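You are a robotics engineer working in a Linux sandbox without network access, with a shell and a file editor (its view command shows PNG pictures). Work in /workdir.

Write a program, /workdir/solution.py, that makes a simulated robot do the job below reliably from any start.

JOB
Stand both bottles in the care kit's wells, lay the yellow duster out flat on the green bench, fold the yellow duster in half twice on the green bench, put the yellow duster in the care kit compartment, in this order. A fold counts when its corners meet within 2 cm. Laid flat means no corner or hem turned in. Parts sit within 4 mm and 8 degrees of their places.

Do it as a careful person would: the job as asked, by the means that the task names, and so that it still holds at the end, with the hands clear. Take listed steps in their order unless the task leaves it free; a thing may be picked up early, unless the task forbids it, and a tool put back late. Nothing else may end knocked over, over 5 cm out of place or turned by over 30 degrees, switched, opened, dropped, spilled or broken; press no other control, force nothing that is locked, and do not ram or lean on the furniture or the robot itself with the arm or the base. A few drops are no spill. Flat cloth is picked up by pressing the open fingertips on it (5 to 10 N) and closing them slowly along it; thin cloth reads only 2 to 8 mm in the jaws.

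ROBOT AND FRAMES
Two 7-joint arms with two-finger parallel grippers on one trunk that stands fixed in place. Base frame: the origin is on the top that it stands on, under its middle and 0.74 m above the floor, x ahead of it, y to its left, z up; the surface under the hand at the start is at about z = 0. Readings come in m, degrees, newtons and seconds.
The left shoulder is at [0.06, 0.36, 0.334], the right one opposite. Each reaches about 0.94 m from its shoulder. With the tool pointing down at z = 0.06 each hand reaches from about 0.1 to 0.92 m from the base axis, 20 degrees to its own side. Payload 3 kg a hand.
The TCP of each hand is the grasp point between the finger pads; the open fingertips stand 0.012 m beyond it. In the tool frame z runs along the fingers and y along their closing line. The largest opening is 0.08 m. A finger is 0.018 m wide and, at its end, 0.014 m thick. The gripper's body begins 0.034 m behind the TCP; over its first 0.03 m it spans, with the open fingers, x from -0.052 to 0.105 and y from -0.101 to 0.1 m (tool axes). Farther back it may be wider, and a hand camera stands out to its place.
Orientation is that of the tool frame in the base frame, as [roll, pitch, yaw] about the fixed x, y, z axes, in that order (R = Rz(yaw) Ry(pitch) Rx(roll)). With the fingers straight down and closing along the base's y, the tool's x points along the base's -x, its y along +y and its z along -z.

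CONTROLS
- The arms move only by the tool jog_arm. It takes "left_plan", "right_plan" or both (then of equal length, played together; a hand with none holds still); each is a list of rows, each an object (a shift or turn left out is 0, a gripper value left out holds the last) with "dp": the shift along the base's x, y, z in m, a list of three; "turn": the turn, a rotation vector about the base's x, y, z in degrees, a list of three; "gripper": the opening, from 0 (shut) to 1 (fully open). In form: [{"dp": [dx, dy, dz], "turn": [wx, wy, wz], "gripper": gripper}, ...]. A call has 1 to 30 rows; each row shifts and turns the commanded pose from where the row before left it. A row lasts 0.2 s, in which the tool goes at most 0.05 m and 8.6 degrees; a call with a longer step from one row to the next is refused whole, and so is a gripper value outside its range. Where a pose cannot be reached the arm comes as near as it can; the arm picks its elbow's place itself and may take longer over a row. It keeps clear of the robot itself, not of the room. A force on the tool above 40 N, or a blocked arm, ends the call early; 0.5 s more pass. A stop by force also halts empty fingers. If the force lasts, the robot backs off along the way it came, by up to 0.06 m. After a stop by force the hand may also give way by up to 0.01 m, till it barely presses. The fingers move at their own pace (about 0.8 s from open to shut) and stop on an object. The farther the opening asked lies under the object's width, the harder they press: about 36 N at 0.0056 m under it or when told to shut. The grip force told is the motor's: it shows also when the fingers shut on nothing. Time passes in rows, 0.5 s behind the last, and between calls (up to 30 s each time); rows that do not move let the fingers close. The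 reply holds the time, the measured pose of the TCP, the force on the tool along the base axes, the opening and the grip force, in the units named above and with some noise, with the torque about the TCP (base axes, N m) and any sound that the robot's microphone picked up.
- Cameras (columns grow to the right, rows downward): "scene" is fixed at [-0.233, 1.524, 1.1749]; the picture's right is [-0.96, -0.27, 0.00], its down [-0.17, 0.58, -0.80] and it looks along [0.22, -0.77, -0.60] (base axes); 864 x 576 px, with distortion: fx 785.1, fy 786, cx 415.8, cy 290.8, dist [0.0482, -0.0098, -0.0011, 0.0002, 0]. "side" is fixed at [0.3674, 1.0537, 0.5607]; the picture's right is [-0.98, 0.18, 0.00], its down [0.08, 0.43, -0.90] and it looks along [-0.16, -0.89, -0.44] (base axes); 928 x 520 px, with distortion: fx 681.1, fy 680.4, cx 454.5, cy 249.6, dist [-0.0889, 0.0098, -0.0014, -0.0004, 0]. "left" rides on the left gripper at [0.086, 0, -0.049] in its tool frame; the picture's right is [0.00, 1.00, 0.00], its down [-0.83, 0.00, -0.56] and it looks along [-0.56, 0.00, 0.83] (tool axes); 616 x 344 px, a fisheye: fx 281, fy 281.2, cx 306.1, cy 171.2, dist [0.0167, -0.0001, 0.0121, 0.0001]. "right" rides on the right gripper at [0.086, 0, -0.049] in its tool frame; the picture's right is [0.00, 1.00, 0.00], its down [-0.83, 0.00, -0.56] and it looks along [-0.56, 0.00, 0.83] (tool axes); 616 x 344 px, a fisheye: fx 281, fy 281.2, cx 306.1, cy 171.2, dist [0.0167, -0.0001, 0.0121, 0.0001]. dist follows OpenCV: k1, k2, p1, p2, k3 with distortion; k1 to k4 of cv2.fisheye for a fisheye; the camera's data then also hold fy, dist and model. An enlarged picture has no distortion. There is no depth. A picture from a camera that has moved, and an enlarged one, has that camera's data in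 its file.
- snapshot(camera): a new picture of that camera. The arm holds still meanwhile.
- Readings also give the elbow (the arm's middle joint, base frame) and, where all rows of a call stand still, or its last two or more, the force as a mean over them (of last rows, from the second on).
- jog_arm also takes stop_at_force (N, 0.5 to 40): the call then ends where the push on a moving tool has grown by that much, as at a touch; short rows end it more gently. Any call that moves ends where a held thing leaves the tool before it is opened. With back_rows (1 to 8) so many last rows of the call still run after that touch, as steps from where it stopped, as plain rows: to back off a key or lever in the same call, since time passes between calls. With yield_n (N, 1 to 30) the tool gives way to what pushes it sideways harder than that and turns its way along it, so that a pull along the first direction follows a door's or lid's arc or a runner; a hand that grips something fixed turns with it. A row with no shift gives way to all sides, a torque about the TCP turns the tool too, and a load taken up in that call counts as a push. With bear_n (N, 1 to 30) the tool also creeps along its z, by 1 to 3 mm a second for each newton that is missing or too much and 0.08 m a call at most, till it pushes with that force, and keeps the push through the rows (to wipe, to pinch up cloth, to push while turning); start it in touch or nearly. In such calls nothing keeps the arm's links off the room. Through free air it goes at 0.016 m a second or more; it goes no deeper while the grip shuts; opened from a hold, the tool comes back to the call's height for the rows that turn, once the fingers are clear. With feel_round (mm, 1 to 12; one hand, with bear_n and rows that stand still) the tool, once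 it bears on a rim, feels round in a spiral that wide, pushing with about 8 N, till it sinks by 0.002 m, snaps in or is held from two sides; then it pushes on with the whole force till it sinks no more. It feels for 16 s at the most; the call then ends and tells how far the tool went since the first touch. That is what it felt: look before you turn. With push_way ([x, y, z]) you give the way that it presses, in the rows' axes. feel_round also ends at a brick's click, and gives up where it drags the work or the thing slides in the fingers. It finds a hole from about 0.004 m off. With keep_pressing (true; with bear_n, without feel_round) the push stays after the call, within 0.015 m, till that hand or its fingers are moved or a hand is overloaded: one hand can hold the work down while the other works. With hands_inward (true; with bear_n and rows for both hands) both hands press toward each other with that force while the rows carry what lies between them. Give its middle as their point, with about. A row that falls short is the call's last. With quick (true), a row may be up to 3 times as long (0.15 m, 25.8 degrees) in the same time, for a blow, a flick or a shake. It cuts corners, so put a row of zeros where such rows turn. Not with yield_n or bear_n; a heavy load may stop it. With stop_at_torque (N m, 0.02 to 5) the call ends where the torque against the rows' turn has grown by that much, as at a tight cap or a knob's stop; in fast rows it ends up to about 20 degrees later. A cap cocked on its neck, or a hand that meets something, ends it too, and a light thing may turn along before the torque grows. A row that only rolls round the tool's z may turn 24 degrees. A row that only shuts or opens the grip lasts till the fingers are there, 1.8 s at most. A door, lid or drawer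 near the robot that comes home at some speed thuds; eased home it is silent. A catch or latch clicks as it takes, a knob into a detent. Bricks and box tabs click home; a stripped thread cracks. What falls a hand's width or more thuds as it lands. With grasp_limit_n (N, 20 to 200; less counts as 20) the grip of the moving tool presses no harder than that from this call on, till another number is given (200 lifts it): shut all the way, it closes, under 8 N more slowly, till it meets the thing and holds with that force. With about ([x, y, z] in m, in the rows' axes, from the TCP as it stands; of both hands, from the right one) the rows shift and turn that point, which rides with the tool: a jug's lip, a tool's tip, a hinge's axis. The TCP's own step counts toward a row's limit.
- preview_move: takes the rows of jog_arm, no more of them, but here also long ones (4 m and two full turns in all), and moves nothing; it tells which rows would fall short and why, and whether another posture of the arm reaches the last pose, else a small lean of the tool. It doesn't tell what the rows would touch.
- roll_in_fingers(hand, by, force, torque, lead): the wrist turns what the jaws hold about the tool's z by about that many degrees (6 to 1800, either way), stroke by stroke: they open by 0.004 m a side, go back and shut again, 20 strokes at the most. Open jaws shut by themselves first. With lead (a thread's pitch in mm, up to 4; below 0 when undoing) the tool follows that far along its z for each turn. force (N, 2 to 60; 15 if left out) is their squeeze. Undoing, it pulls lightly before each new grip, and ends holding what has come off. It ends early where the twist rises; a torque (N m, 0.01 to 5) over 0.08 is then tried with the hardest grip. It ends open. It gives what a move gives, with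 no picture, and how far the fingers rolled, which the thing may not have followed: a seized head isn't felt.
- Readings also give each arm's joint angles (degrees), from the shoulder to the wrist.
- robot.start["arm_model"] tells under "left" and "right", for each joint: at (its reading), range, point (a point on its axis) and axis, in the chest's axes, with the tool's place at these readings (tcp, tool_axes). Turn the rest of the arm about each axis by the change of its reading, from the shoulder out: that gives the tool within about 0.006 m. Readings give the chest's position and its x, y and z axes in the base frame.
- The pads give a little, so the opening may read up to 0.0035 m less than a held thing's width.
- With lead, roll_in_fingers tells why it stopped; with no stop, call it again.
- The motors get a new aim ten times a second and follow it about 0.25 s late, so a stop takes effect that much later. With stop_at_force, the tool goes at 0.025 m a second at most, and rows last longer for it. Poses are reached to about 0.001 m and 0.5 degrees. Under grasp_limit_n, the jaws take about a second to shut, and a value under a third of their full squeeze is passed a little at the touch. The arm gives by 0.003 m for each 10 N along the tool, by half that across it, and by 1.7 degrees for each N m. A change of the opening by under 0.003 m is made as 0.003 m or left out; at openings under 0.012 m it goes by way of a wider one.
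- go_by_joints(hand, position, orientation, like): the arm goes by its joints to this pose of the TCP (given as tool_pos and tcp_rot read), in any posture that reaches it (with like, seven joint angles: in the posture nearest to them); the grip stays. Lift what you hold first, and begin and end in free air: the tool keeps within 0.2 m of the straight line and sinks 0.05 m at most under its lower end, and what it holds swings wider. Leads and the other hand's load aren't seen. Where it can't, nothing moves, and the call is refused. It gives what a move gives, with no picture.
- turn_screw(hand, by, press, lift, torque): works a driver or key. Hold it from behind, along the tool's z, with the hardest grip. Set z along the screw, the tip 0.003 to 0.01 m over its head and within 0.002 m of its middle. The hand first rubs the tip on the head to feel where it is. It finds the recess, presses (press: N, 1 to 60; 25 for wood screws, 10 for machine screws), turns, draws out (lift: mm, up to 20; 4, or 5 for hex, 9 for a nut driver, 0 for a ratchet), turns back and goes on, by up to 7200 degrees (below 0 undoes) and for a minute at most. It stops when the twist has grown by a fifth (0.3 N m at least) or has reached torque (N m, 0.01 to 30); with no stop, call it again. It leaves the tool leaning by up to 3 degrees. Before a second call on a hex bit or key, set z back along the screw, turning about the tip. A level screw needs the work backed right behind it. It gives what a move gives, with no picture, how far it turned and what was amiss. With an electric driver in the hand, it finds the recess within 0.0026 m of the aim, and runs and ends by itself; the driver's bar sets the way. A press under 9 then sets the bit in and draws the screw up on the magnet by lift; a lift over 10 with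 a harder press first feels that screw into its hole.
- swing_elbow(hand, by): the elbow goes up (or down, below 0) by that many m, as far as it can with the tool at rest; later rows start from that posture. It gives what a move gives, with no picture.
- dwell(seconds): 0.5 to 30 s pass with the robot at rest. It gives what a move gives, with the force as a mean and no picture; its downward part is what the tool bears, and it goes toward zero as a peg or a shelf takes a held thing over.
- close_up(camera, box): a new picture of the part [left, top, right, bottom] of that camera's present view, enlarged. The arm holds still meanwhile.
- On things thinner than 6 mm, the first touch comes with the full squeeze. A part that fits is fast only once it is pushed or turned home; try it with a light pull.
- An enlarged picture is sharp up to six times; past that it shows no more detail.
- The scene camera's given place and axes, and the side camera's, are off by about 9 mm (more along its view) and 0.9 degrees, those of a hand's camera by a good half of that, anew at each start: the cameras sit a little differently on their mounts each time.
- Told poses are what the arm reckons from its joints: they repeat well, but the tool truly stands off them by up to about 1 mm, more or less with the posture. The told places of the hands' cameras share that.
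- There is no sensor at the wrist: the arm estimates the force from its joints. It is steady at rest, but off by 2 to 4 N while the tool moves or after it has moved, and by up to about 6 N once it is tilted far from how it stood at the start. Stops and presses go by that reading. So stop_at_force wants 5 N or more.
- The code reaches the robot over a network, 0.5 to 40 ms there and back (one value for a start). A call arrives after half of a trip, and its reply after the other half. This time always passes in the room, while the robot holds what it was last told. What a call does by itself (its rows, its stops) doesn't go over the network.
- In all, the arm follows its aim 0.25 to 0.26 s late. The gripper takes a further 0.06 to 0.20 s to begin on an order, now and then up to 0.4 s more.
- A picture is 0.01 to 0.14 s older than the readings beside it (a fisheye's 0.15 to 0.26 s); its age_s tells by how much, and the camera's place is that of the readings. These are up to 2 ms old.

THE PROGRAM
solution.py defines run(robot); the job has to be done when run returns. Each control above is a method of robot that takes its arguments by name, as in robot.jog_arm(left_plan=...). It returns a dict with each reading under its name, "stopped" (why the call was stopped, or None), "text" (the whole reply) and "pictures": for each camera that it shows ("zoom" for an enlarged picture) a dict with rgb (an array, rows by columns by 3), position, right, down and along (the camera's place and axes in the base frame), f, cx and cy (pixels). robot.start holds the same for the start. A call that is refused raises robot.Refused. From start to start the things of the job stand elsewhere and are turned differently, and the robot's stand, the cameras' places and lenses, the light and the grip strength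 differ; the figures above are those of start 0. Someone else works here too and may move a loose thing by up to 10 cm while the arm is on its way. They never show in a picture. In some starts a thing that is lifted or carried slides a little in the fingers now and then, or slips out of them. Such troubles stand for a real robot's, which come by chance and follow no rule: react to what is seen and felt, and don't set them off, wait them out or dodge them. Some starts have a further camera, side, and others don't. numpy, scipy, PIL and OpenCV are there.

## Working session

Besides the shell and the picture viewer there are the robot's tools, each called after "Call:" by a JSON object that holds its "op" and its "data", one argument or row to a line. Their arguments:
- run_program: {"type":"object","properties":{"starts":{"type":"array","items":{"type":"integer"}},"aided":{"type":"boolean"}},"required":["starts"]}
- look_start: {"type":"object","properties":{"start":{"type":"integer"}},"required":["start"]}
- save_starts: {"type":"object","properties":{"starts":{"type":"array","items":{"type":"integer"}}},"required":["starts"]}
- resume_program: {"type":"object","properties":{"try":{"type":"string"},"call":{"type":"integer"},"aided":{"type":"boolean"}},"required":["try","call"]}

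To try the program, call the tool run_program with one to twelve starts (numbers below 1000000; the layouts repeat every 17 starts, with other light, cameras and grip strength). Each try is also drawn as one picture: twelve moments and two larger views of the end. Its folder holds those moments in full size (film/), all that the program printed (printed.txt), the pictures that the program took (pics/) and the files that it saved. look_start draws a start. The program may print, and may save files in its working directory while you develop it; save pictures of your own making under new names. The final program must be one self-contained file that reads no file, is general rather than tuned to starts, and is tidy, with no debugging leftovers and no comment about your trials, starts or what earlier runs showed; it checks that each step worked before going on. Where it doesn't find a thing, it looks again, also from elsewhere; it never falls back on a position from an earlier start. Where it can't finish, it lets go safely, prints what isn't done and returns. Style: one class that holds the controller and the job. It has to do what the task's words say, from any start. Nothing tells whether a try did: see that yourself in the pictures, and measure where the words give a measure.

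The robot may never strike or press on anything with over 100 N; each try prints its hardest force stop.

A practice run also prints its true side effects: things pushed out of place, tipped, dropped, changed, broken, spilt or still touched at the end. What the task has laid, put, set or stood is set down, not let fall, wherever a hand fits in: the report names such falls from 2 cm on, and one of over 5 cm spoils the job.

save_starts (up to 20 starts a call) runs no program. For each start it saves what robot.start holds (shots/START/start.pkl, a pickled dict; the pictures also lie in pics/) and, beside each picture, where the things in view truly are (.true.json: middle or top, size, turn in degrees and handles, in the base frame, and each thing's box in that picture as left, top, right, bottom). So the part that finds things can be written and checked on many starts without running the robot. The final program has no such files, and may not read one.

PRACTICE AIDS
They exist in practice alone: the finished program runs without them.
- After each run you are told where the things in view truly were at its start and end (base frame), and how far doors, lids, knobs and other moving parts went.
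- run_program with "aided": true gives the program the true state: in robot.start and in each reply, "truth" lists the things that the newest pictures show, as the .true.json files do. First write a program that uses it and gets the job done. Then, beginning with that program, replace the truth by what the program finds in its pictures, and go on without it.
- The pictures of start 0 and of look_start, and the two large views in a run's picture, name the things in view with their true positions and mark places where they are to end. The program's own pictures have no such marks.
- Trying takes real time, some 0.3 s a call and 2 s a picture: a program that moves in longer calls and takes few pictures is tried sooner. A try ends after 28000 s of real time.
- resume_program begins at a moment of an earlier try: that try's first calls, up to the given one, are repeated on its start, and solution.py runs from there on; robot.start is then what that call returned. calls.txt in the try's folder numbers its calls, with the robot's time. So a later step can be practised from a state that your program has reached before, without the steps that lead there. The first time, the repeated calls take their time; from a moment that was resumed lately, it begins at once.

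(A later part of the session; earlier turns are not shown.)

View /workdir/tmp/a.png

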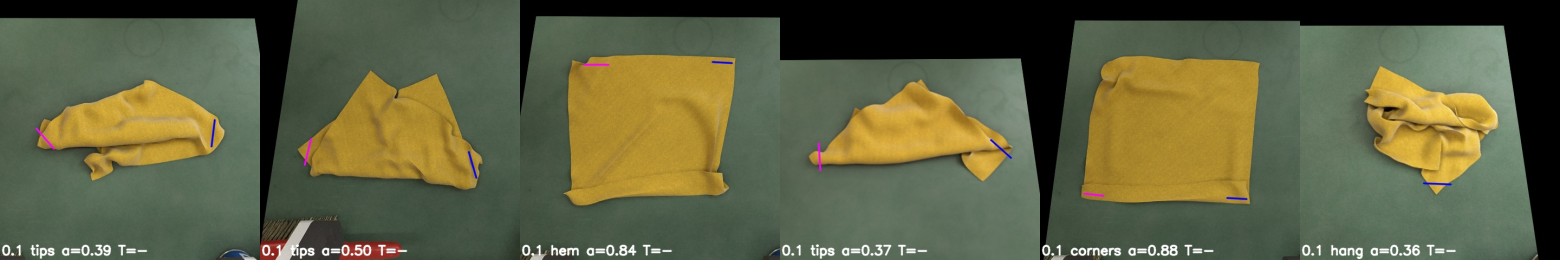

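```bash
cd /workdir; ls; wc -l src/* dev/*; cat src/00_head.py src/10_math.py
```

```text
dev
pics
runs
shots
solution.py
src
start0
tmp
   45 src/00_head.py
  177 src/10_math.py
  174 src/20_motion.py
  273 src/30_seeing.py
  110 src/40_bottles.py
  279 src/50_cloth.py
   54 dev/base0.py
   68 dev/base1.py
  100 dev/base2.py
  140 dev/base3.py
    5 dev/build.sh
   53 dev/debug.py
    8 dev/e_bottle.py
   17 dev/e_flat.py
   11 dev/e_survey.py
   20 dev/fake.py
   22 dev/mont.py
    1 dev/starts.py
 1557 total
"""Stows two bottles in a care kit, then spreads, folds and stows a duster.

A hand pose is the array [x, y, z, yaw, pitch, roll, opening]: the TCP in m, the turn about the
vertical (0: jaws close along y, camera toward the robot), the degrees by which the wrist leans
away from the camera (pitch) and along the closing line (roll), and the jaws' opening in m.
"""
import itertools

import cv2
import numpy as np
from scipy.optimize import least_squares
from scipy.spatial.transform import Rotation

LEFT, RIGHT = 'left', 'right'
HANDS = (LEFT, RIGHT)
OTHER = {LEFT: RIGHT, RIGHT: LEFT}
SIDE = {LEFT: 1.0, RIGHT: -1.0}
FULL_OPENING = 0.08
FINGERS_DOWN = Rotation.from_euler('y', 180, degrees=True)
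CAMERA_MOUNT = np.array([0.086, 0.0, -0.049])
CAMERA_AXES = np.array([[0, 1, 0], [-0.827, 0, -0.562], [-0.562, 0, 0.827]])

# Balls (tool x, y, z, radius) that enclose the two fingers, the gripper, its camera and the wrist.
HAND_BALLS = np.array([
    [0, 0, -0.004, 0.014], [0, 0, -0.004, 0.014], [0, -0.07, -0.066, 0.036], [0, -0.025, -0.066, 0.036],
    [0, 0.025, -0.066, 0.036], [0, 0.07, -0.066, 0.036], [0.088, 0, -0.052, 0.022],
    [0.05, 0, -0.08, 0.025], [-0.035, 0, -0.07, 0.028], [0, -0.04, -0.13, 0.052],
    [0, 0.04, -0.13, 0.052], [0, 0, -0.19, 0.058], [0, 0, -0.255, 0.05]])
UPPER_ARM, FOREARM, WRIST_OFFSET, HAND_LENGTH = 0.327, 0.393, 0.088, 0.2104
SPAN_RANGE = (0.255, 0.68)
MAST_BALLS = np.array([[0, 0, z, 0.06] for z in np.arange(0.03, 0.9, 0.08)])
BASE_BALLS = np.array([[0, 0, -0.28, 0.085], [0, 0, -0.2, 0.075], [0, 0, -0.11, 0.085], [0, 0, 0, 0.11]])

MAP_ORIGIN, MAP_SHAPE, MAP_CELL = np.array([-0.1, -0.8]), (450, 800), 0.002
CLUTTER_HEIGHT = 0.12

# The kit's own frame has its origin in the kit's middle and x toward the wells.
KIT_HALF, KIT_TOP, KIT_FLOOR = np.array([0.135, 0.105]), 0.03, 0.005
COMPARTMENT_MIDDLE, COMPARTMENT_HALF = np.array([-0.0315, 0.0]), np.array([0.098, 0.1])
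CAP_RADIUS, CAP_HEIGHT, SHOULDER_HEIGHT = 0.01, 0.018, 0.012
BOTTLES = {
    'yellow oil bottle': dict(radius=0.015, height=0.098, label=(0.029, 0.0635), well=(0.1, -0.048), white=False),
    'white polish bottle': dict(radius=0.02, height=0.113, label=(0.0425, 0.0765), well=(0.1, 0.047), white=True)}

DUSTER = 0.3


class Trouble(Exception):
    """A step could not be done."""


def unit(vector):
    return np.asarray(vector, float) / max(np.linalg.norm(vector), 1e-9)


def heading(degrees):
    return np.array([np.cos(np.radians(degrees)), np.sin(np.radians(degrees))])


def bearing(vector):
    return float(np.degrees(np.arctan2(vector[1], vector[0])))


def across(vector):
    return np.array([-vector[1], vector[0]])


def wrapped(degrees, period=360.0):
    return (degrees + period / 2) % period - period / 2


def turned(vectors, degrees):
    """Plane vectors turned about the vertical."""
    along = heading(degrees)
    return np.asarray(vectors, float) @ np.array([along, across(along)])


def raised(points, z):
    """Plane points at height z."""
    points = np.asarray(points, float)
    return np.concatenate([points, np.broadcast_to(z, points.shape[:-1])[..., None]], axis=-1)


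def grid(*axes):
    return np.stack(np.meshgrid(*axes, indexing='ij'), axis=-1).reshape(-1, len(axes))


def pose_of(xy, z, yaw=0.0, pitch=0.0, roll=0.0, opening=FULL_OPENING):
    return np.array([xy[0], xy[1], z, yaw, pitch, roll, opening], float)


def changed(pose, xy=None, z=None, yaw=None, pitch=None, roll=None, opening=None):
    pose = np.array(pose, float)
    for place, value in zip((slice(0, 2), 2, 3, 4, 5, 6), (xy, z, yaw, pitch, roll, opening)):
        if value is not None:
            pose[..., place] = value
    return pose


def rotation_of(pose):
    yaw, pitch, roll = np.moveaxis(pose[..., 3:6], -1, 0)
    turn = Rotation.from_rotvec(np.stack([0 * yaw, 0 * yaw, yaw], axis=-1), degrees=True)
    return turn * Rotation.from_rotvec(np.stack([-roll, pitch, 0 * yaw], axis=-1), degrees=True) * FINGERS_DOWN


def drawn_back(pose, distance):
    """The pose moved back along the fingers."""
    pose = np.array(pose, float)
    pose[..., :3] -= distance * rotation_of(pose).apply([0, 0, 1])
    return pose


def shoulder_of(hand):
    return np.array([0.06, 0.36 * SIDE[hand], 0.334])


def arm_balls(hand, poses):
    """Balls (x, y, z, radius) that enclose the arm at each pose, and the shoulder-wrist spans."""
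    poses = np.atleast_2d(poses)
    axes, shoulder = rotation_of(poses).as_matrix(), shoulder_of(hand)
    local = np.repeat(HAND_BALLS[None, :, :3], len(poses), axis=0)
    local[:, :2, 1] = (poses[:, 6:] / 2 + 0.006) * [-1, 1]
    centres = poses[:, None, :3] + local @ axes.transpose(0, 2, 1)
    fingers = axes[:, :, 2]
    top = poses[:, :3] - HAND_LENGTH * fingers
    inward = shoulder - top - fingers * np.sum((shoulder - top) * fingers, axis=1, keepdims=True)
    wrist = top + WRIST_OFFSET * inward / np.linalg.norm(inward, axis=1, keepdims=True)
    span = np.linalg.norm(wrist - shoulder, axis=1, keepdims=True)
    line = (wrist - shoulder) / span
    up = [0, 0, 1] - line * line[:, 2:]
    foot = (UPPER_ARM ** 2 - FOREARM ** 2 + span ** 2) / (2 * span)
    rise = np.sqrt(np.maximum(UPPER_ARM ** 2 - foot ** 2, 0))
    elbow = shoulder + foot * line + rise * up / np.linalg.norm(up, axis=1, keepdims=True)
    links = [wrist + (elbow - wrist) * share for share in np.linspace(0, 1, 6)] + [(elbow + shoulder) / 2]
    centres = np.concatenate([centres, np.stack(links, axis=1)], axis=1)
    radii = np.concatenate([HAND_BALLS[:, 3], [0.08, 0.085, 0.075, 0.07, 0.075, 0.085, 0.085]])
    return np.concatenate([centres, np.broadcast_to(radii[:, None], centres.shape[:2] + (1,))], axis=2), span[:, 0]


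def ball_gap(one, other):
    """The least distance between two sets of balls, for each pose."""
    apart = np.linalg.norm(one[..., :, None, :3] - other[..., None, :, :3], axis=-1)
    return (apart - one[..., :, None, 3] - other[..., None, :, 3]).min(axis=(-2, -1))


def rays_of(view, pixels):
    """Directions, in the camera's axes, in which these pixels look."""
    pixels = np.asarray(pixels, float).reshape(-1, 2)
    flat = (pixels - [view['cx'], view['cy']]) / [view['f'], view.get('fy', view['f'])]
    if view.get('model') == 'fisheye':
        flat = cv2.fisheye.undistortPoints(flat[None], np.eye(3), np.array(view['dist'], float))[0]
    rays = np.column_stack([flat, np.ones(len(flat))])
    return rays / np.linalg.norm(rays, axis=1, keepdims=True)


def pixels_of(view, points):
    """Where points of the base frame show in a picture."""
    local = (np.asarray(points, float) - view['place']) @ view['axes']
    flat = local[..., :2] / np.maximum(local[..., 2:], 1e-3)
    if view.get('model') == 'fisheye':
        radius = np.maximum(np.linalg.norm(flat, axis=-1, keepdims=True), 1e-9)
        angle = np.arctan(radius)
        flat = flat / radius * angle * np.polyval([*view['dist'][3::-1], 1.0], angle ** 2)
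    return flat * [view['f'], view.get('fy', view['f'])] + [view['cx'], view['cy']]


def on_level(view, pixels, z):
    """The points (x, y) at height z that these pixels show."""
    rays = rays_of(view, pixels) @ view['axes'].T
    reach = (z - view['place'][2]) / np.minimum(rays[:, 2:], -1e-3)
    return view['place'][:2] + rays[:, :2] * reach


def top_view(view, image, origin, shape, cell, z=0.0, fill=0.0):
    """An image of this view redrawn from above at height z: rows along x, columns along y."""
    x, y = np.meshgrid(*(origin[i] + cell * np.arange(shape[i]) for i in (0, 1)), indexing='ij')
    pixels = pixels_of(view, np.dstack([x, y, np.full_like(x, z)])).astype(np.float32)
    return cv2.remap(image.astype(np.float32), pixels[..., 0], pixels[..., 1], cv2.INTER_LINEAR,
                     borderValue=(fill,) * 4)


def disc(radius):
    return cv2.getStructuringElement(cv2.MORPH_ELLIPSE, (2 * radius + 1, 2 * radius + 1))


def blurred(image, sigma):
    return cv2.GaussianBlur(image.astype(np.float32), (0, 0), sigma)


def peak_of(scores):
    """Row and column of the highest score, to a fraction of a cell; None if it lies on the rim."""
    row, column = np.unravel_index(np.argmax(scores), scores.shape)
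    if not (0 < row < scores.shape[0] - 1 and 0 < column < scores.shape[1] - 1):
        return None
    lines = (scores[row - 1:row + 2, column], scores[row, column - 1:column + 2])
    return np.array([row, column]) + [0.5 * (a - c) / min(a - 2 * b + c, -1e-9) for a, b, c in lines]


def sampled(view, image, points):
    """The image's values at the places where these points show; 0 outside the picture."""
    pixels = pixels_of(view, points).astype(np.float32)
    flat = pixels.reshape(-1, 2)
    values = [cv2.remap(image, part[None, :, 0], part[None, :, 1], cv2.INTER_LINEAR)[0]
              for part in np.array_split(flat, len(flat) // 30000 + 1)]
    return np.concatenate(values).reshape(pixels.shape[:-1] + image.shape[2:])


def edge_strength(view, points, normals, gap):
    """The mean change of colour across an outline; points has the outline on its last but one axis."""
    inner, outer = (sampled(view, view['smooth'], points + side * gap * normals) for side in (-1, 1))
    seen = np.minimum(inner[..., 3], outer[..., 3]) > 0.99
    return np.mean(np.sqrt(np.linalg.norm((inner - outer)[..., :3], axis=-1)) * seen, axis=-1)


def climbed(score, start, steps, reach=3):
    """Searches ever finer grids around start for the values of highest score(candidates, gap)."""
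    best = np.array(start, float)
    for scale in (1.0, 0.4, 0.15):
        candidates = best + grid(*[np.arange(-reach, reach + 1) * step * scale for step in steps])
        scores = score(candidates, max(steps[0] * scale, 0.0006))
        best = candidates[np.argmax(scores)]
    return best, scores.max()
```

```bash
cd /workdir; cat src/20_motion.py src/30_seeing.py
```

```text
class Job:
    """The controller of both arms and the job that it does."""

    def __init__(self, robot):
        self.robot = robot
        self.state = robot.start
        self.aim = {hand: pose_of((0, 0), 0) for hand in HANDS}
        for hand in HANDS:
            self.aim[hand] = self.measured(hand)
        self.camera_error = {hand: np.zeros(6) for hand in HANDS}
        self.bench_colour = {}
        self.free = np.zeros(MAP_SHAPE, bool)
        self.room = None
        self.walls = None
        self.kit = None
        self.bottles = {}
        self.load = {}

    # ------------------------------------------------------------------ moving

    def measured(self, hand):
        """The pose as the arm reads it, with the opening last asked for."""
        rotation = Rotation.from_euler('xyz', self.state[hand + '_tcp_rot'], degrees=True)
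        up = -rotation.apply([0, 0, 1])
        lean = unit(up[:2]) * np.degrees(np.arccos(np.clip(up[2], -1, 1)))
        upright = rotation_of(pose_of((0, 0), 0, 0, *lean)).inv() * rotation
        last = self.aim[hand]
        yaw = last[3] + wrapped(-upright.as_rotvec(degrees=True)[2] - last[3])
        position = self.state[hand + '_tool_pos']
        return pose_of(position, position[2], yaw, *turned(lean, -yaw), last[6])

    def move(self, *legs, step=0.045, **options):
        """Goes through legs, each {hand: pose} with an optional 'step' (m a row) or 'rows'.

        Returns whether the hands got to the last pose without a stop.
        """
        hands = [hand for hand in HANDS if any(hand in leg for leg in legs)]
        track = [{hand: self.aim[hand] for hand in hands}]
        for leg in legs:
            begin = track[-1]
            shift = {hand: leg.get(hand, begin[hand]) - begin[hand] for hand in hands}
            rows = max(leg.get('rows', 1), *(
                int(np.ceil(max(np.linalg.norm(d[:3]) / leg.get('step', step), np.linalg.norm(d[3:6]) / 8.0) - 1e-6))
                for d in shift.values()))
            for row in range(1, rows + 1):
                track.append({hand: changed(begin[hand] + shift[hand] * row / rows,
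                                            opening=begin[hand][6] + shift[hand][6]) for hand in hands})
        for first in range(0, len(track) - 1, 30):
            if not self.play(track[first:first + 31], options):
                return False
        return True

    def play(self, track, options):
        """One call of jog_arm along a track of poses."""
        plans = {}
        for hand in track[0]:
            plans[hand + '_plan'] = rows = []
            for before, after in zip(track, track[1:]):
                turn = rotation_of(after[hand]) * rotation_of(before[hand]).inv()
                rows.append({'dp': (after[hand] - before[hand])[:3].tolist(),
                             'turn': turn.as_rotvec(degrees=True).tolist(),
                             'gripper': float(np.clip(after[hand][6] / FULL_OPENING, 0, 1))})
        self.state = self.robot.jog_arm(**plans, **options)
        arrived = not self.state['stopped']
        for hand, goal in track[-1].items():
            self.aim[hand] = goal
            off = self.measured(hand) - goal
            if 'bear_n' not in options:
                arrived = arrived and np.linalg.norm(off[:3]) < 0.012 and np.linalg.norm(off[3:6]) < 5
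        for hand, goal in track[-1].items():
            if not arrived or 'bear_n' in options:
                self.aim[hand] = self.measured(hand)
        return arrived

    def margins(self, hand, poses):
        """How far (m) each pose is from the arm's limits and from touching the room; below 0 is bad."""
        poses = np.atleast_2d(poses)
        balls, span = arm_balls(hand, poses)
        if hand in self.load:
            balls = np.concatenate([balls, self.load[hand] + np.pad(poses[:, None, :3], ((0, 0), (0, 0), (0, 1)))], axis=1)
        x, y, z, radius = np.moveaxis(balls, 2, 0)
        azimuth = np.degrees(np.arctan2(*(poses[:, :2] - shoulder_of(hand)[:2]).T[::-1]))
        wrist_turn = SIDE[hand] * (poses[:, 3] - azimuth)
        gaps = [span - SPAN_RANGE[0], SPAN_RANGE[1] - span, (wrist_turn + 192) / 500, (102 - wrist_turn) / 500,
                ball_gap(balls[:, :14], MAST_BALLS), (z - radius)[:, 2:].min(axis=1) + 0.006]
        for owner in HANDS:
            gaps.append(ball_gap(balls[:, :14 if owner == hand else 20], BASE_BALLS + [*shoulder_of(owner), 0]))
        if self.room is not None:
            front, right = self.walls
            gaps.append((np.minimum(front - x - np.where(z > 0.2, 0.025, 0.0), y - right) - radius).min(axis=1))
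            cells = np.clip(np.rint((balls[..., :2] - MAP_ORIGIN) / MAP_CELL).astype(int), 0, np.array(MAP_SHAPE) - 1)
            above = np.maximum(z - CLUTTER_HEIGHT, 0)
            gaps.append((np.hypot(self.room[cells[..., 0], cells[..., 1]], above) - radius).min(axis=1) + 0.008)
        if self.kit is not None:
            local = np.abs(turned(balls[..., :2] - self.kit[:2], -self.kit[2]))
            outside = np.linalg.norm(np.maximum(local - KIT_HALF, 0), axis=-1)
            clear = np.hypot(outside, np.maximum(z - KIT_TOP, 0)) - radius
            inside = np.abs(turned(balls[:, :2, :2] - self.on_kit(COMPARTMENT_MIDDLE), -self.kit[2]))
            clear[:, :2] = np.maximum(clear[:, :2], (COMPARTMENT_HALF - inside).min(axis=-1) - radius[:, :2])
            gaps.append(clear.min(axis=1) + 0.004)
        for name, (place, floor) in self.bottles.items():
            outside = np.maximum(np.linalg.norm(balls[..., :2] - place, axis=-1) - BOTTLES[name]['radius'], 0)
            gaps.append((np.hypot(outside, np.maximum(z - floor - BOTTLES[name]['height'], 0)) - radius).min(axis=1))
        return np.min(gaps, axis=0)

    def pair_margins(self, poses):
        """The margins of both arms at {hand: poses}, which includes the gap between them."""
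        poses = {hand: np.atleast_2d(poses.get(hand, self.aim[hand])) for hand in HANDS}
        gap = ball_gap(*(arm_balls(hand, poses[hand])[0] for hand in HANDS)) - 0.005
        return np.minimum(gap, np.minimum(*(self.margins(hand, poses[hand]) for hand in HANDS)))

    def on_kit(self, local):
        return self.kit[:2] + turned(local, self.kit[2])

    def route(self, hand, goal, height):
        """Poses from the present one to the goal: up to this height, across past everything, and down."""
        begin = self.aim[hand]
        first, last = changed(begin, z=max(begin[2], height)), changed(goal, z=max(goal[2], height))
        middle = (first + last) / 2
        vias = [middle] + [changed(middle, xy=middle[:2] + shift) for shift in grid(*[np.arange(-3, 4) * 0.05] * 2)]
        if hand not in self.load:
            vias += [changed(via, z=max(middle[2], z), pitch=pitch, roll=0) for via in vias[1::3]
                     for z, pitch in ((0.22, middle[4]), (0.22, 0), (0.35, 0))]
        vias = np.array(vias)
        share = np.linspace(0, 1, 9)[1:, None, None]
        samples = np.concatenate([first + (vias - first) * share, vias + (last - vias) * share[:-1]])
        ends = min(0.008, *self.margins(hand, [first, last]))
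        lack = np.maximum(ends - self.margins(hand, samples.reshape(-1, 7)).reshape(-1, len(vias)).min(axis=0), 0)
        length = sum(np.linalg.norm((vias - end)[:, :6] * [1, 1, 1, 0, 0.002, 0.002], axis=1) for end in (first, last))
        via = vias[np.argmin(length + 100 * lack)]
        return [begin, first, changed(via, opening=goal[6]), last, goal]

    def travel(self, goals, height=0.15, **options):
        """Takes hands to their goals through free air, together if they keep apart, else in turn."""
        routes = {hand: self.route(hand, goal, height) for hand, goal in goals.items()}
        orders = [[tuple(goals)]] + ([[(LEFT,), (RIGHT,)], [(RIGHT,), (LEFT,)]] if len(goals) > 1 else [])
        plans = []
        for order in orders:
            legs, track = [], [dict(self.aim)]
            for hands, index in itertools.product(order, range(1, 5)):
                leg = {hand: routes[hand][index] for hand in hands}
                if any(np.abs(pose - track[-1][hand])[:6].max() > 1e-4 for hand, pose in leg.items()):
                    legs.append(leg)
                    track.append({**track[-1], **leg})
            plans.append((min(self.least_gap(track), 0.01), legs))
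        gap, legs = max(plans, key=lambda plan: plan[0])
        if gap < -0.012:
            raise Trouble('the arms are in each other\'s way')
        if not self.move(*legs, dict(goals), **options):
            raise Trouble('a move fell short: ' + str(self.state['stopped'] or 'out of reach'))

    @staticmethod
    def least_gap(track):
        """The least distance between the arms along a track of {hand: pose} for both."""
        steps = np.linspace(0, len(track) - 1, 8 * len(track))[1:]
        balls = []
        for hand in HANDS:
            poses = np.array([stop[hand] for stop in track])
            poses = np.column_stack([np.interp(steps, range(len(track)), column) for column in poses.T])
            balls.append(arm_balls(hand, poses)[0])
        return ball_gap(*balls).min()

    def eased(self, hand, pose, rolls=(0,)):
        """The pose with the least lean that keeps the arm within its reach and off the room."""
        leans = grid(np.arange(-40.0, 61.0, 4.0), np.array(rolls, float))
        poses = changed(np.tile(pose, (len(leans), 1)), pitch=leans[:, 0], roll=leans[:, 1])
        cost = np.linalg.norm(leans - pose[4:6], axis=1) + 5000 * np.maximum(0.012 - self.margins(hand, poses), 0)
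        return poses[np.argmin(cost)]

    def resting(self, hand):
        """A pose high on the hand's own side, out of the other's way."""
        return pose_of((0.38, 0.4 * SIDE[hand]), 0.34, 0, 10)

    # ------------------------------------------------------------------ seeing

    def picture(self, hand, target=None, width=360):
        """An enlarged view, so many pixels of the hand's camera wide, around a point if one is given."""
        camera = self.robot.start['pictures'][hand]
        size = np.array(camera['rgb'].shape[1::-1])
        middle = size * [0.5, 0.39]
        if target is not None:
            pose = self.measured(hand)
            rotation = rotation_of(pose)
            middle = pixels_of(dict(camera, place=pose[:3] + rotation.apply(CAMERA_MOUNT),
                                    axes=rotation.apply(CAMERA_AXES).T), target)
        middle = np.clip(middle, [width / 2, 40], size - [width / 2, 40])
        half = np.minimum(width / 2, np.minimum(middle, size - middle))
        box = [int(value) for value in (*(middle - half), *(middle + half))]
        view = self.robot.close_up(camera=hand, box=box)['pictures']['zoom']
        view = self.placed(dict(view, hand=hand), self.camera_error[hand])
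        self.add_colours(view)
        self.hide_fingers(view)
        return view

    @staticmethod
    def placed(view, error):
        """The view with its camera's place and axes corrected by the mounting error."""
        axes = np.array([view['right'], view['down'], view['along']], float).T
        return dict(view, place=np.array(view['position']) + axes @ error[:3],
                    axes=axes @ Rotation.from_rotvec(error[3:]).as_matrix())

    def add_colours(self, view):
        """Adds log redness, blueness and brightness, each measured against the green bench."""
        red, green, blue = np.moveaxis(np.log(blurred(view['rgb'], 0.8) + 4), 2, 0)
        colours = np.dstack([red - green, blue - green, green])
        lit = colours[::3, ::3].reshape(-1, 3)
        lit = lit[(lit[:, 2] > np.log(35)) & (lit[:, 1] < 0.05)]
        known = self.bench_colour.get(view['hand'])
        limit = np.percentile(lit[:, 0], 5) + 0.12 if known is None else known[0] + 0.12
        bench = lit[lit[:, 0] < limit]
        if known is None or len(bench) > 3000:
            self.bench_colour[view['hand']] = np.median(bench, axis=0)
        view['red'], view['blue'], view['light'] = np.moveaxis(colours - self.bench_colour[view['hand']], 2, 0)
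        view['bench'] = (view['red'] < 0.14) & (np.abs(view['blue']) < 0.17) & (view['light'] > -1.2)
        view['yellow'] = (view['blue'] < -0.33) & (view['red'] > 0.15)
        smooth = blurred(view['rgb'], 0.8) / np.exp(self.bench_colour[view['hand']][2])
        view['smooth'] = np.dstack([smooth, np.ones(smooth.shape[:2])]).astype(np.float32)

    def hide_fingers(self, view):
        """Marks the part of a view that the hand's own fingers may cover."""
        pose = self.measured(view['hand'])
        half = self.state[view['hand'] + '_opening'] / 2
        hidden = np.zeros(view['bench'].shape, np.uint8)
        for side in (-1, 1):
            corners = grid([-0.012, 0.012], side * (half + np.array([-0.002, 0.018])), [-0.04, 0.014])
            corners[:, 1] += side * 0.012 * (corners[:, 2] < 0) * (np.abs(corners[:, 1]) > half + 0.01)
            pixels = pixels_of(view, pose[:3] + rotation_of(pose).apply(corners))
            cv2.fillConvexPoly(hidden, cv2.convexHull(np.clip(pixels, -5000, 5000).astype(np.int32)), 1)
        view['hidden'] = hidden > 0
        view['smooth'][view['hidden'], 3] = 0

    def calibrate(self, views):
        """Finds how the hand cameras truly sit, so that the bench's grain agrees between views."""
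        patch, search = 36, 12
        grains = []
        for view in views:
            grain = top_view(view, blurred(view['light'], 0.8), MAP_ORIGIN, MAP_SHAPE, MAP_CELL)
            bench = top_view(view, view['bench'], MAP_ORIGIN, MAP_SHAPE, MAP_CELL) > 0.99
            bench = cv2.erode(bench.astype(np.uint8), disc(4)).astype(np.float32)
            grain = (grain - blurred(grain * bench, 3.5) / np.maximum(blurred(bench, 3.5), 1e-3)) * bench
            grains.append((np.clip(grain, -0.04, 0.04), cv2.blur(bench, (patch, patch), anchor=(0, 0)) > 0.85))
        matches = []
        for a, b in itertools.combinations(range(len(views)), 2):
            pairs = []
            for row, column in np.argwhere((grains[a][1] & grains[b][1])[::14, ::14]) * 14:
                around = grains[b][0][max(row - search, 0):row + patch + search,
                                      max(column - search, 0):column + patch + search]
                if around.shape != (patch + 2 * search,) * 2:
                    continue
                scores = cv2.matchTemplate(around, grains[a][0][row:row + patch, column:column + patch],
                                           cv2.TM_CCOEFF_NORMED)
                peak = peak_of(scores)
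                if peak is not None and scores.max() > 0.33:
                    middle = np.array([row, column]) + (patch - 1) / 2
                    pairs.append([middle, middle + peak - search])
            if len(pairs) > 3:
                points = np.pad(MAP_ORIGIN + MAP_CELL * np.array(pairs), ((0, 0), (0, 0), (0, 1)))
                matches.append([(views[i], pixels_of(views[i], points[:, k])) for k, i in enumerate((a, b))])
        spread = np.tile([0.003] * 3 + [0.005] * 3, 2)

        def misfit(scaled):
            error = dict(zip(HANDS, (scaled * spread).reshape(2, 6)))
            gaps = [np.subtract(*(on_level(self.placed(view, error[view['hand']]), pixels, 0.0)
                                  for view, pixels in match)).ravel() for match in matches]
            return np.concatenate([*gaps, scaled * 0.001])

        scaled = np.zeros(12)
        for tolerance in (0.004, 0.001):
            scaled = least_squares(misfit, scaled, loss='cauchy', f_scale=tolerance, diff_step=1e-3).x
        self.camera_error = dict(zip(HANDS, (scaled * spread).reshape(2, 6)))
        return [self.placed(view, self.camera_error[view['hand']]) for view in views]

    def map_bench(self, views):
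        """Adds the bench that these views show to the map of free room."""
        for view in views:
            seen = top_view(view, view['bench'], MAP_ORIGIN, MAP_SHAPE, MAP_CELL) > 0.5
            self.free |= cv2.morphologyEx(seen.astype(np.uint8), cv2.MORPH_OPEN, disc(3)) > 0
        _, parts, stats, _ = cv2.connectedComponentsWithStats(self.free.astype(np.uint8))
        bench = parts == 1 + np.argmax(stats[1:, cv2.CC_STAT_AREA])
        self.walls = (MAP_ORIGIN[0] + MAP_CELL * np.flatnonzero(bench.sum(axis=1) > 40)[-1] - 0.008,
                      MAP_ORIGIN[1] + MAP_CELL * np.flatnonzero(bench.sum(axis=0) > 40)[0] + 0.008)
        free = bench.astype(np.uint8)
        if self.kit is not None:
            outline = self.on_kit(np.array([[1, 1], [1, -1], [-1, -1], [-1, 1]]) * (KIT_HALF + 0.02))
            cv2.fillPoly(free, [np.rint((outline - MAP_ORIGIN) / MAP_CELL)[:, ::-1].astype(np.int32)], 1)
        for place, _ in self.bottles.values():
            cv2.circle(free, np.rint((place - MAP_ORIGIN) / MAP_CELL)[::-1].astype(int).tolist(), 25, 1, -1)
        cloth = max((self.cloth_mask(view, MAP_CELL) for view in views), key=np.sum)
        self.free |= cv2.dilate(cloth, disc(3)) > 0
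        free = cv2.morphologyEx(free | cv2.dilate(cloth, disc(3)), cv2.MORPH_CLOSE, disc(4))
        self.room = cv2.distanceTransform(free, cv2.DIST_L2, 5) * MAP_CELL

    @staticmethod
    def cloth_mask(view, cell):
        """The duster's silhouette on the map, in cells of this size."""
        shape = np.rint(np.array(MAP_SHAPE) * MAP_CELL / cell).astype(int)
        yellow = top_view(view, view['yellow'], MAP_ORIGIN, shape, cell, 0.002) > 0.5
        bench = top_view(view, view['bench'], MAP_ORIGIN, shape, cell, 0.002) > 0.5
        count, parts, stats, _ = cv2.connectedComponentsWithStats(yellow.astype(np.uint8))
        mask = np.zeros(shape, np.uint8)
        for part in 1 + np.argsort(-stats[1:, cv2.CC_STAT_AREA])[:min(count - 1, 4)]:
            piece = (parts == part).astype(np.uint8)
            rim = cv2.dilate(piece, disc(round(0.01 / cell))) > cv2.dilate(piece, disc(round(0.004 / cell)))
            if piece.sum() * cell ** 2 > 0.004 and bench[rim].mean() > 0.4:
                outlines, _ = cv2.findContours(piece, cv2.RETR_EXTERNAL, cv2.CHAIN_APPROX_NONE)
                return cv2.drawContours(mask, outlines, -1, 1, -1)
        return mask

    def find_kit(self, views):
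        """The kit's (x, y, yaw) from its red floor and its outline, or None."""
        floor = np.max([top_view(view, (view['red'] > 0.66) & (view['blue'] > -0.02), MAP_ORIGIN, MAP_SHAPE,
                                 MAP_CELL, KIT_FLOOR) for view in views], axis=0) > 0.5
        floor = cv2.morphologyEx(floor.astype(np.uint8), cv2.MORPH_OPEN, disc(17))
        outlines, _ = cv2.findContours(floor, cv2.RETR_EXTERNAL, cv2.CHAIN_APPROX_NONE)
        if not outlines:
            return None
        middle, size, angle = cv2.minAreaRect(max(outlines, key=cv2.contourArea))
        if not all(0.16 < side * MAP_CELL < 0.23 for side in size):
            return None
        middle = MAP_ORIGIN + MAP_CELL * np.array(middle[::-1])
        block = grid(np.linspace(0.115, 0.155, 4), np.linspace(-0.09, 0.09, 12))

        def wood(yaw):
            points = raised(middle + turned(block, yaw), KIT_TOP)
            return sum(sampled(view, ((view['red'] > 0.28) & (view['light'] < 0.3)).astype(np.float32), points).sum()
                       for view in views)

        yaw = max(-angle + np.arange(0, 360, 90), key=wood)
        views = sorted(views, key=lambda view: np.linalg.norm(view['place'][:2] - middle))[:4]
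        return self.fit_kit(views, [*(middle - turned(COMPARTMENT_MIDDLE, yaw)), wrapped(yaw)], 0.003)[0]

    @staticmethod
    def fit_kit(views, start, step):
        """Moves the kit's model onto the edges in these views."""
        ring = np.array([heading(angle) for angle in range(0, 360, 15)])
        outlines = []
        for view in views:
            camera = turned(view['place'][:2] - start[:2], -start[2])
            points = [raised(bottle['well'] + ring * (bottle['radius'] + 0.001), KIT_TOP) for bottle in BOTTLES.values()]
            normals = [ring, ring]
            for normal in np.array([[1, 0], [0, 1], [-1, 0], [0, -1]]):
                line = (normal + np.outer(np.linspace(-0.9, 0.9, 16), across(normal))) * KIT_HALF
                points.append(raised(line, KIT_TOP if camera @ normal < np.abs(normal) @ KIT_HALF else 0.0))
                normals.append(np.tile(normal, (16, 1)))
            outlines.append((np.concatenate(points), raised(turned(np.concatenate(normals), start[2]), 0.0)))

        def score(candidates, gap):
            total = 0
            for view, (points, normals) in zip(views, outlines):
                places = np.array([kit[:2] + turned(points[:, :2], kit[2]) for kit in candidates])
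                total = total + edge_strength(view, raised(places, points[:, 2]), normals, gap)
            return total / len(views)

        return climbed(score, start, (step, step, step * 400))

    @staticmethod
    def bottle_likeness(view, bottle, places, floor):
        """How well (0 to 1) the colours in a view fit this bottle standing at each place."""
        neutral = (view['red'] > 0.05) & (view['red'] < 0.45) & (view['blue'] > -0.12) & ~view['hidden']
        toward = view['place'][:2] - places
        toward /= np.linalg.norm(toward, axis=1, keepdims=True) + 1e-9

        def mean_of(image, radius, z, angles):
            points = np.stack([places + radius * turned(toward, angle) for angle in angles], axis=1)
            return sampled(view, image.astype(np.float32), raised(points, floor + z)).mean(axis=1)

        cap = (0.006, bottle['height'] - 0.002, range(0, 360, 60))
        shoulder = (0.7 * bottle['radius'] + 0.3 * CAP_RADIUS, bottle['height'] - CAP_HEIGHT - 0.7 * SHOULDER_HEIGHT,
                    range(-75, 76, 30))
        likeness = mean_of(neutral, *cap) * mean_of(neutral if bottle['white'] else view['yellow'], *shoulder)
        cap_light = mean_of(view['light'], *cap)
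        if not bottle['white']:
            return likeness * (cap_light < 0.4)
        return (likeness * mean_of(view['light'] > 0.15, *shoulder)
                * np.clip((mean_of(view['light'], *shoulder) - cap_light) / 0.4, 0, 1))

    def find_bottle(self, views, name, near=None, floor=0.0):
        """Where this bottle stands, or None; near limits the search to the reach of a nudge."""
        bottle = BOTTLES[name]
        if near is None:
            places = grid(np.arange(0.1, self.walls[0], 0.003), np.arange(self.walls[1], 0.3, 0.003))
        else:
            places = near + grid(*[np.arange(-0.13, 0.13, 0.002)] * 2)
        likeness = np.array([self.bottle_likeness(view, bottle, places, floor) for view in views])
        best = np.argmax(likeness.sum(axis=0))
        witnesses = [view for view, like in zip(views, likeness[:, best]) if like > 0.5]
        if len(witnesses) < min(2, len(views)):
            return None
        return self.fit_bottle(witnesses, bottle, places[best], floor)[0]

    @staticmethod
    def fit_bottle(views, bottle, start, floor):
        """Moves a standing bottle's model onto the edges in these views."""
        outlines = []
        top, radius = bottle['height'], bottle['radius']
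        for view in views:
            toward = view['place'][:2] - start
            points, normals = [], []
            for size, low, high in ((radius, 0.03, top - CAP_HEIGHT - SHOULDER_HEIGHT), (CAP_RADIUS, top - CAP_HEIGHT, top)):
                tangent = np.degrees(np.arccos(min(size / np.linalg.norm(toward), 1)))
                for side, z in itertools.product((-1, 1), np.linspace(low, high, 10)):
                    normals.append(heading(bearing(toward) + side * tangent))
                    points.append([*(size * normals[-1]), floor + z])
            for size, z, facing in ((CAP_RADIUS, top - 0.0005, 180), (CAP_RADIUS, top - CAP_HEIGHT, 0),
                                    (radius, bottle['label'][1], 0)):
                for angle in np.linspace(-70, 70, 14):
                    normals.append(heading(bearing(toward) + facing + angle))
                    points.append([*(size * normals[-1]), floor + z])
            outlines.append((np.array(points), raised(normals, 0.0)))

        def score(candidates, gap):
            return np.mean([edge_strength(view, raised(candidates, 0.0)[:, None] + points, normals, gap)
                            for view, (points, normals) in zip(views, outlines)], axis=0)

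        return climbed(score, start, (0.0015, 0.0015))

    def survey(self):
        """Looks over the bench from several poses with both hands, calibrates, and finds the things."""
        views = []
        for x, y, z, yaw, pitch, roll in ((0.42, 0.33, 0.4, 0, 15, 0), (0.45, 0.22, 0.33, -65, 25, 0),
                                          (0.4, 0.36, 0.3, 35, 5, 0), (0.44, 0.2, 0.36, 0, 18, 12)):
            self.move({hand: pose_of((x, side * y), z, side * yaw, pitch, side * roll) for hand, side in SIDE.items()},
                      {'rows': 1})
            views += [self.picture(hand) for hand in HANDS]
        views = self.calibrate(views)
        self.map_bench(views)
        self.kit = self.find_kit(views)
        for name in BOTTLES:
            place = self.find_bottle(views, name)
            if place is not None:
                self.bottles[name] = (place, 0.0)
        self.map_bench(views)

    def look_at(self, hand, target, distance=0.3, yaw=None, width=300, clear=True):
        """Takes a picture of a point from about that far, from a pose that is free and close by."""
        options = grid(np.arange(-180, 181, 15), [5, 15, 26, 36, 46], [-20, 0, 20], [distance, distance * 1.12])
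        poses = np.column_stack([np.zeros((len(options), 3)), options[:, :3], np.full(len(options), FULL_OPENING)])
        sight = np.array([-np.sin(np.radians(28)), 0, np.cos(np.radians(28))])
        poses[:, :3] = target - rotation_of(poses).apply(CAMERA_MOUNT + options[:, 3:] * sight)
        aside = {OTHER[hand]: self.resting(OTHER[hand])} if clear else {}
        cost = (np.abs(poses[:, 3] - (self.aim[hand][3] if yaw is None else yaw)) / (90 if yaw is None else 30)
                + np.hypot(poses[:, 4] - 26, poses[:, 5]) / 20 + options[:, 3] / distance
                + 300 * np.maximum(0.012 - self.pair_margins({hand: poses, **aside}), 0))
        self.travel({hand: poses[np.argmin(cost)], **aside})
        return self.picture(hand, target, width)
```

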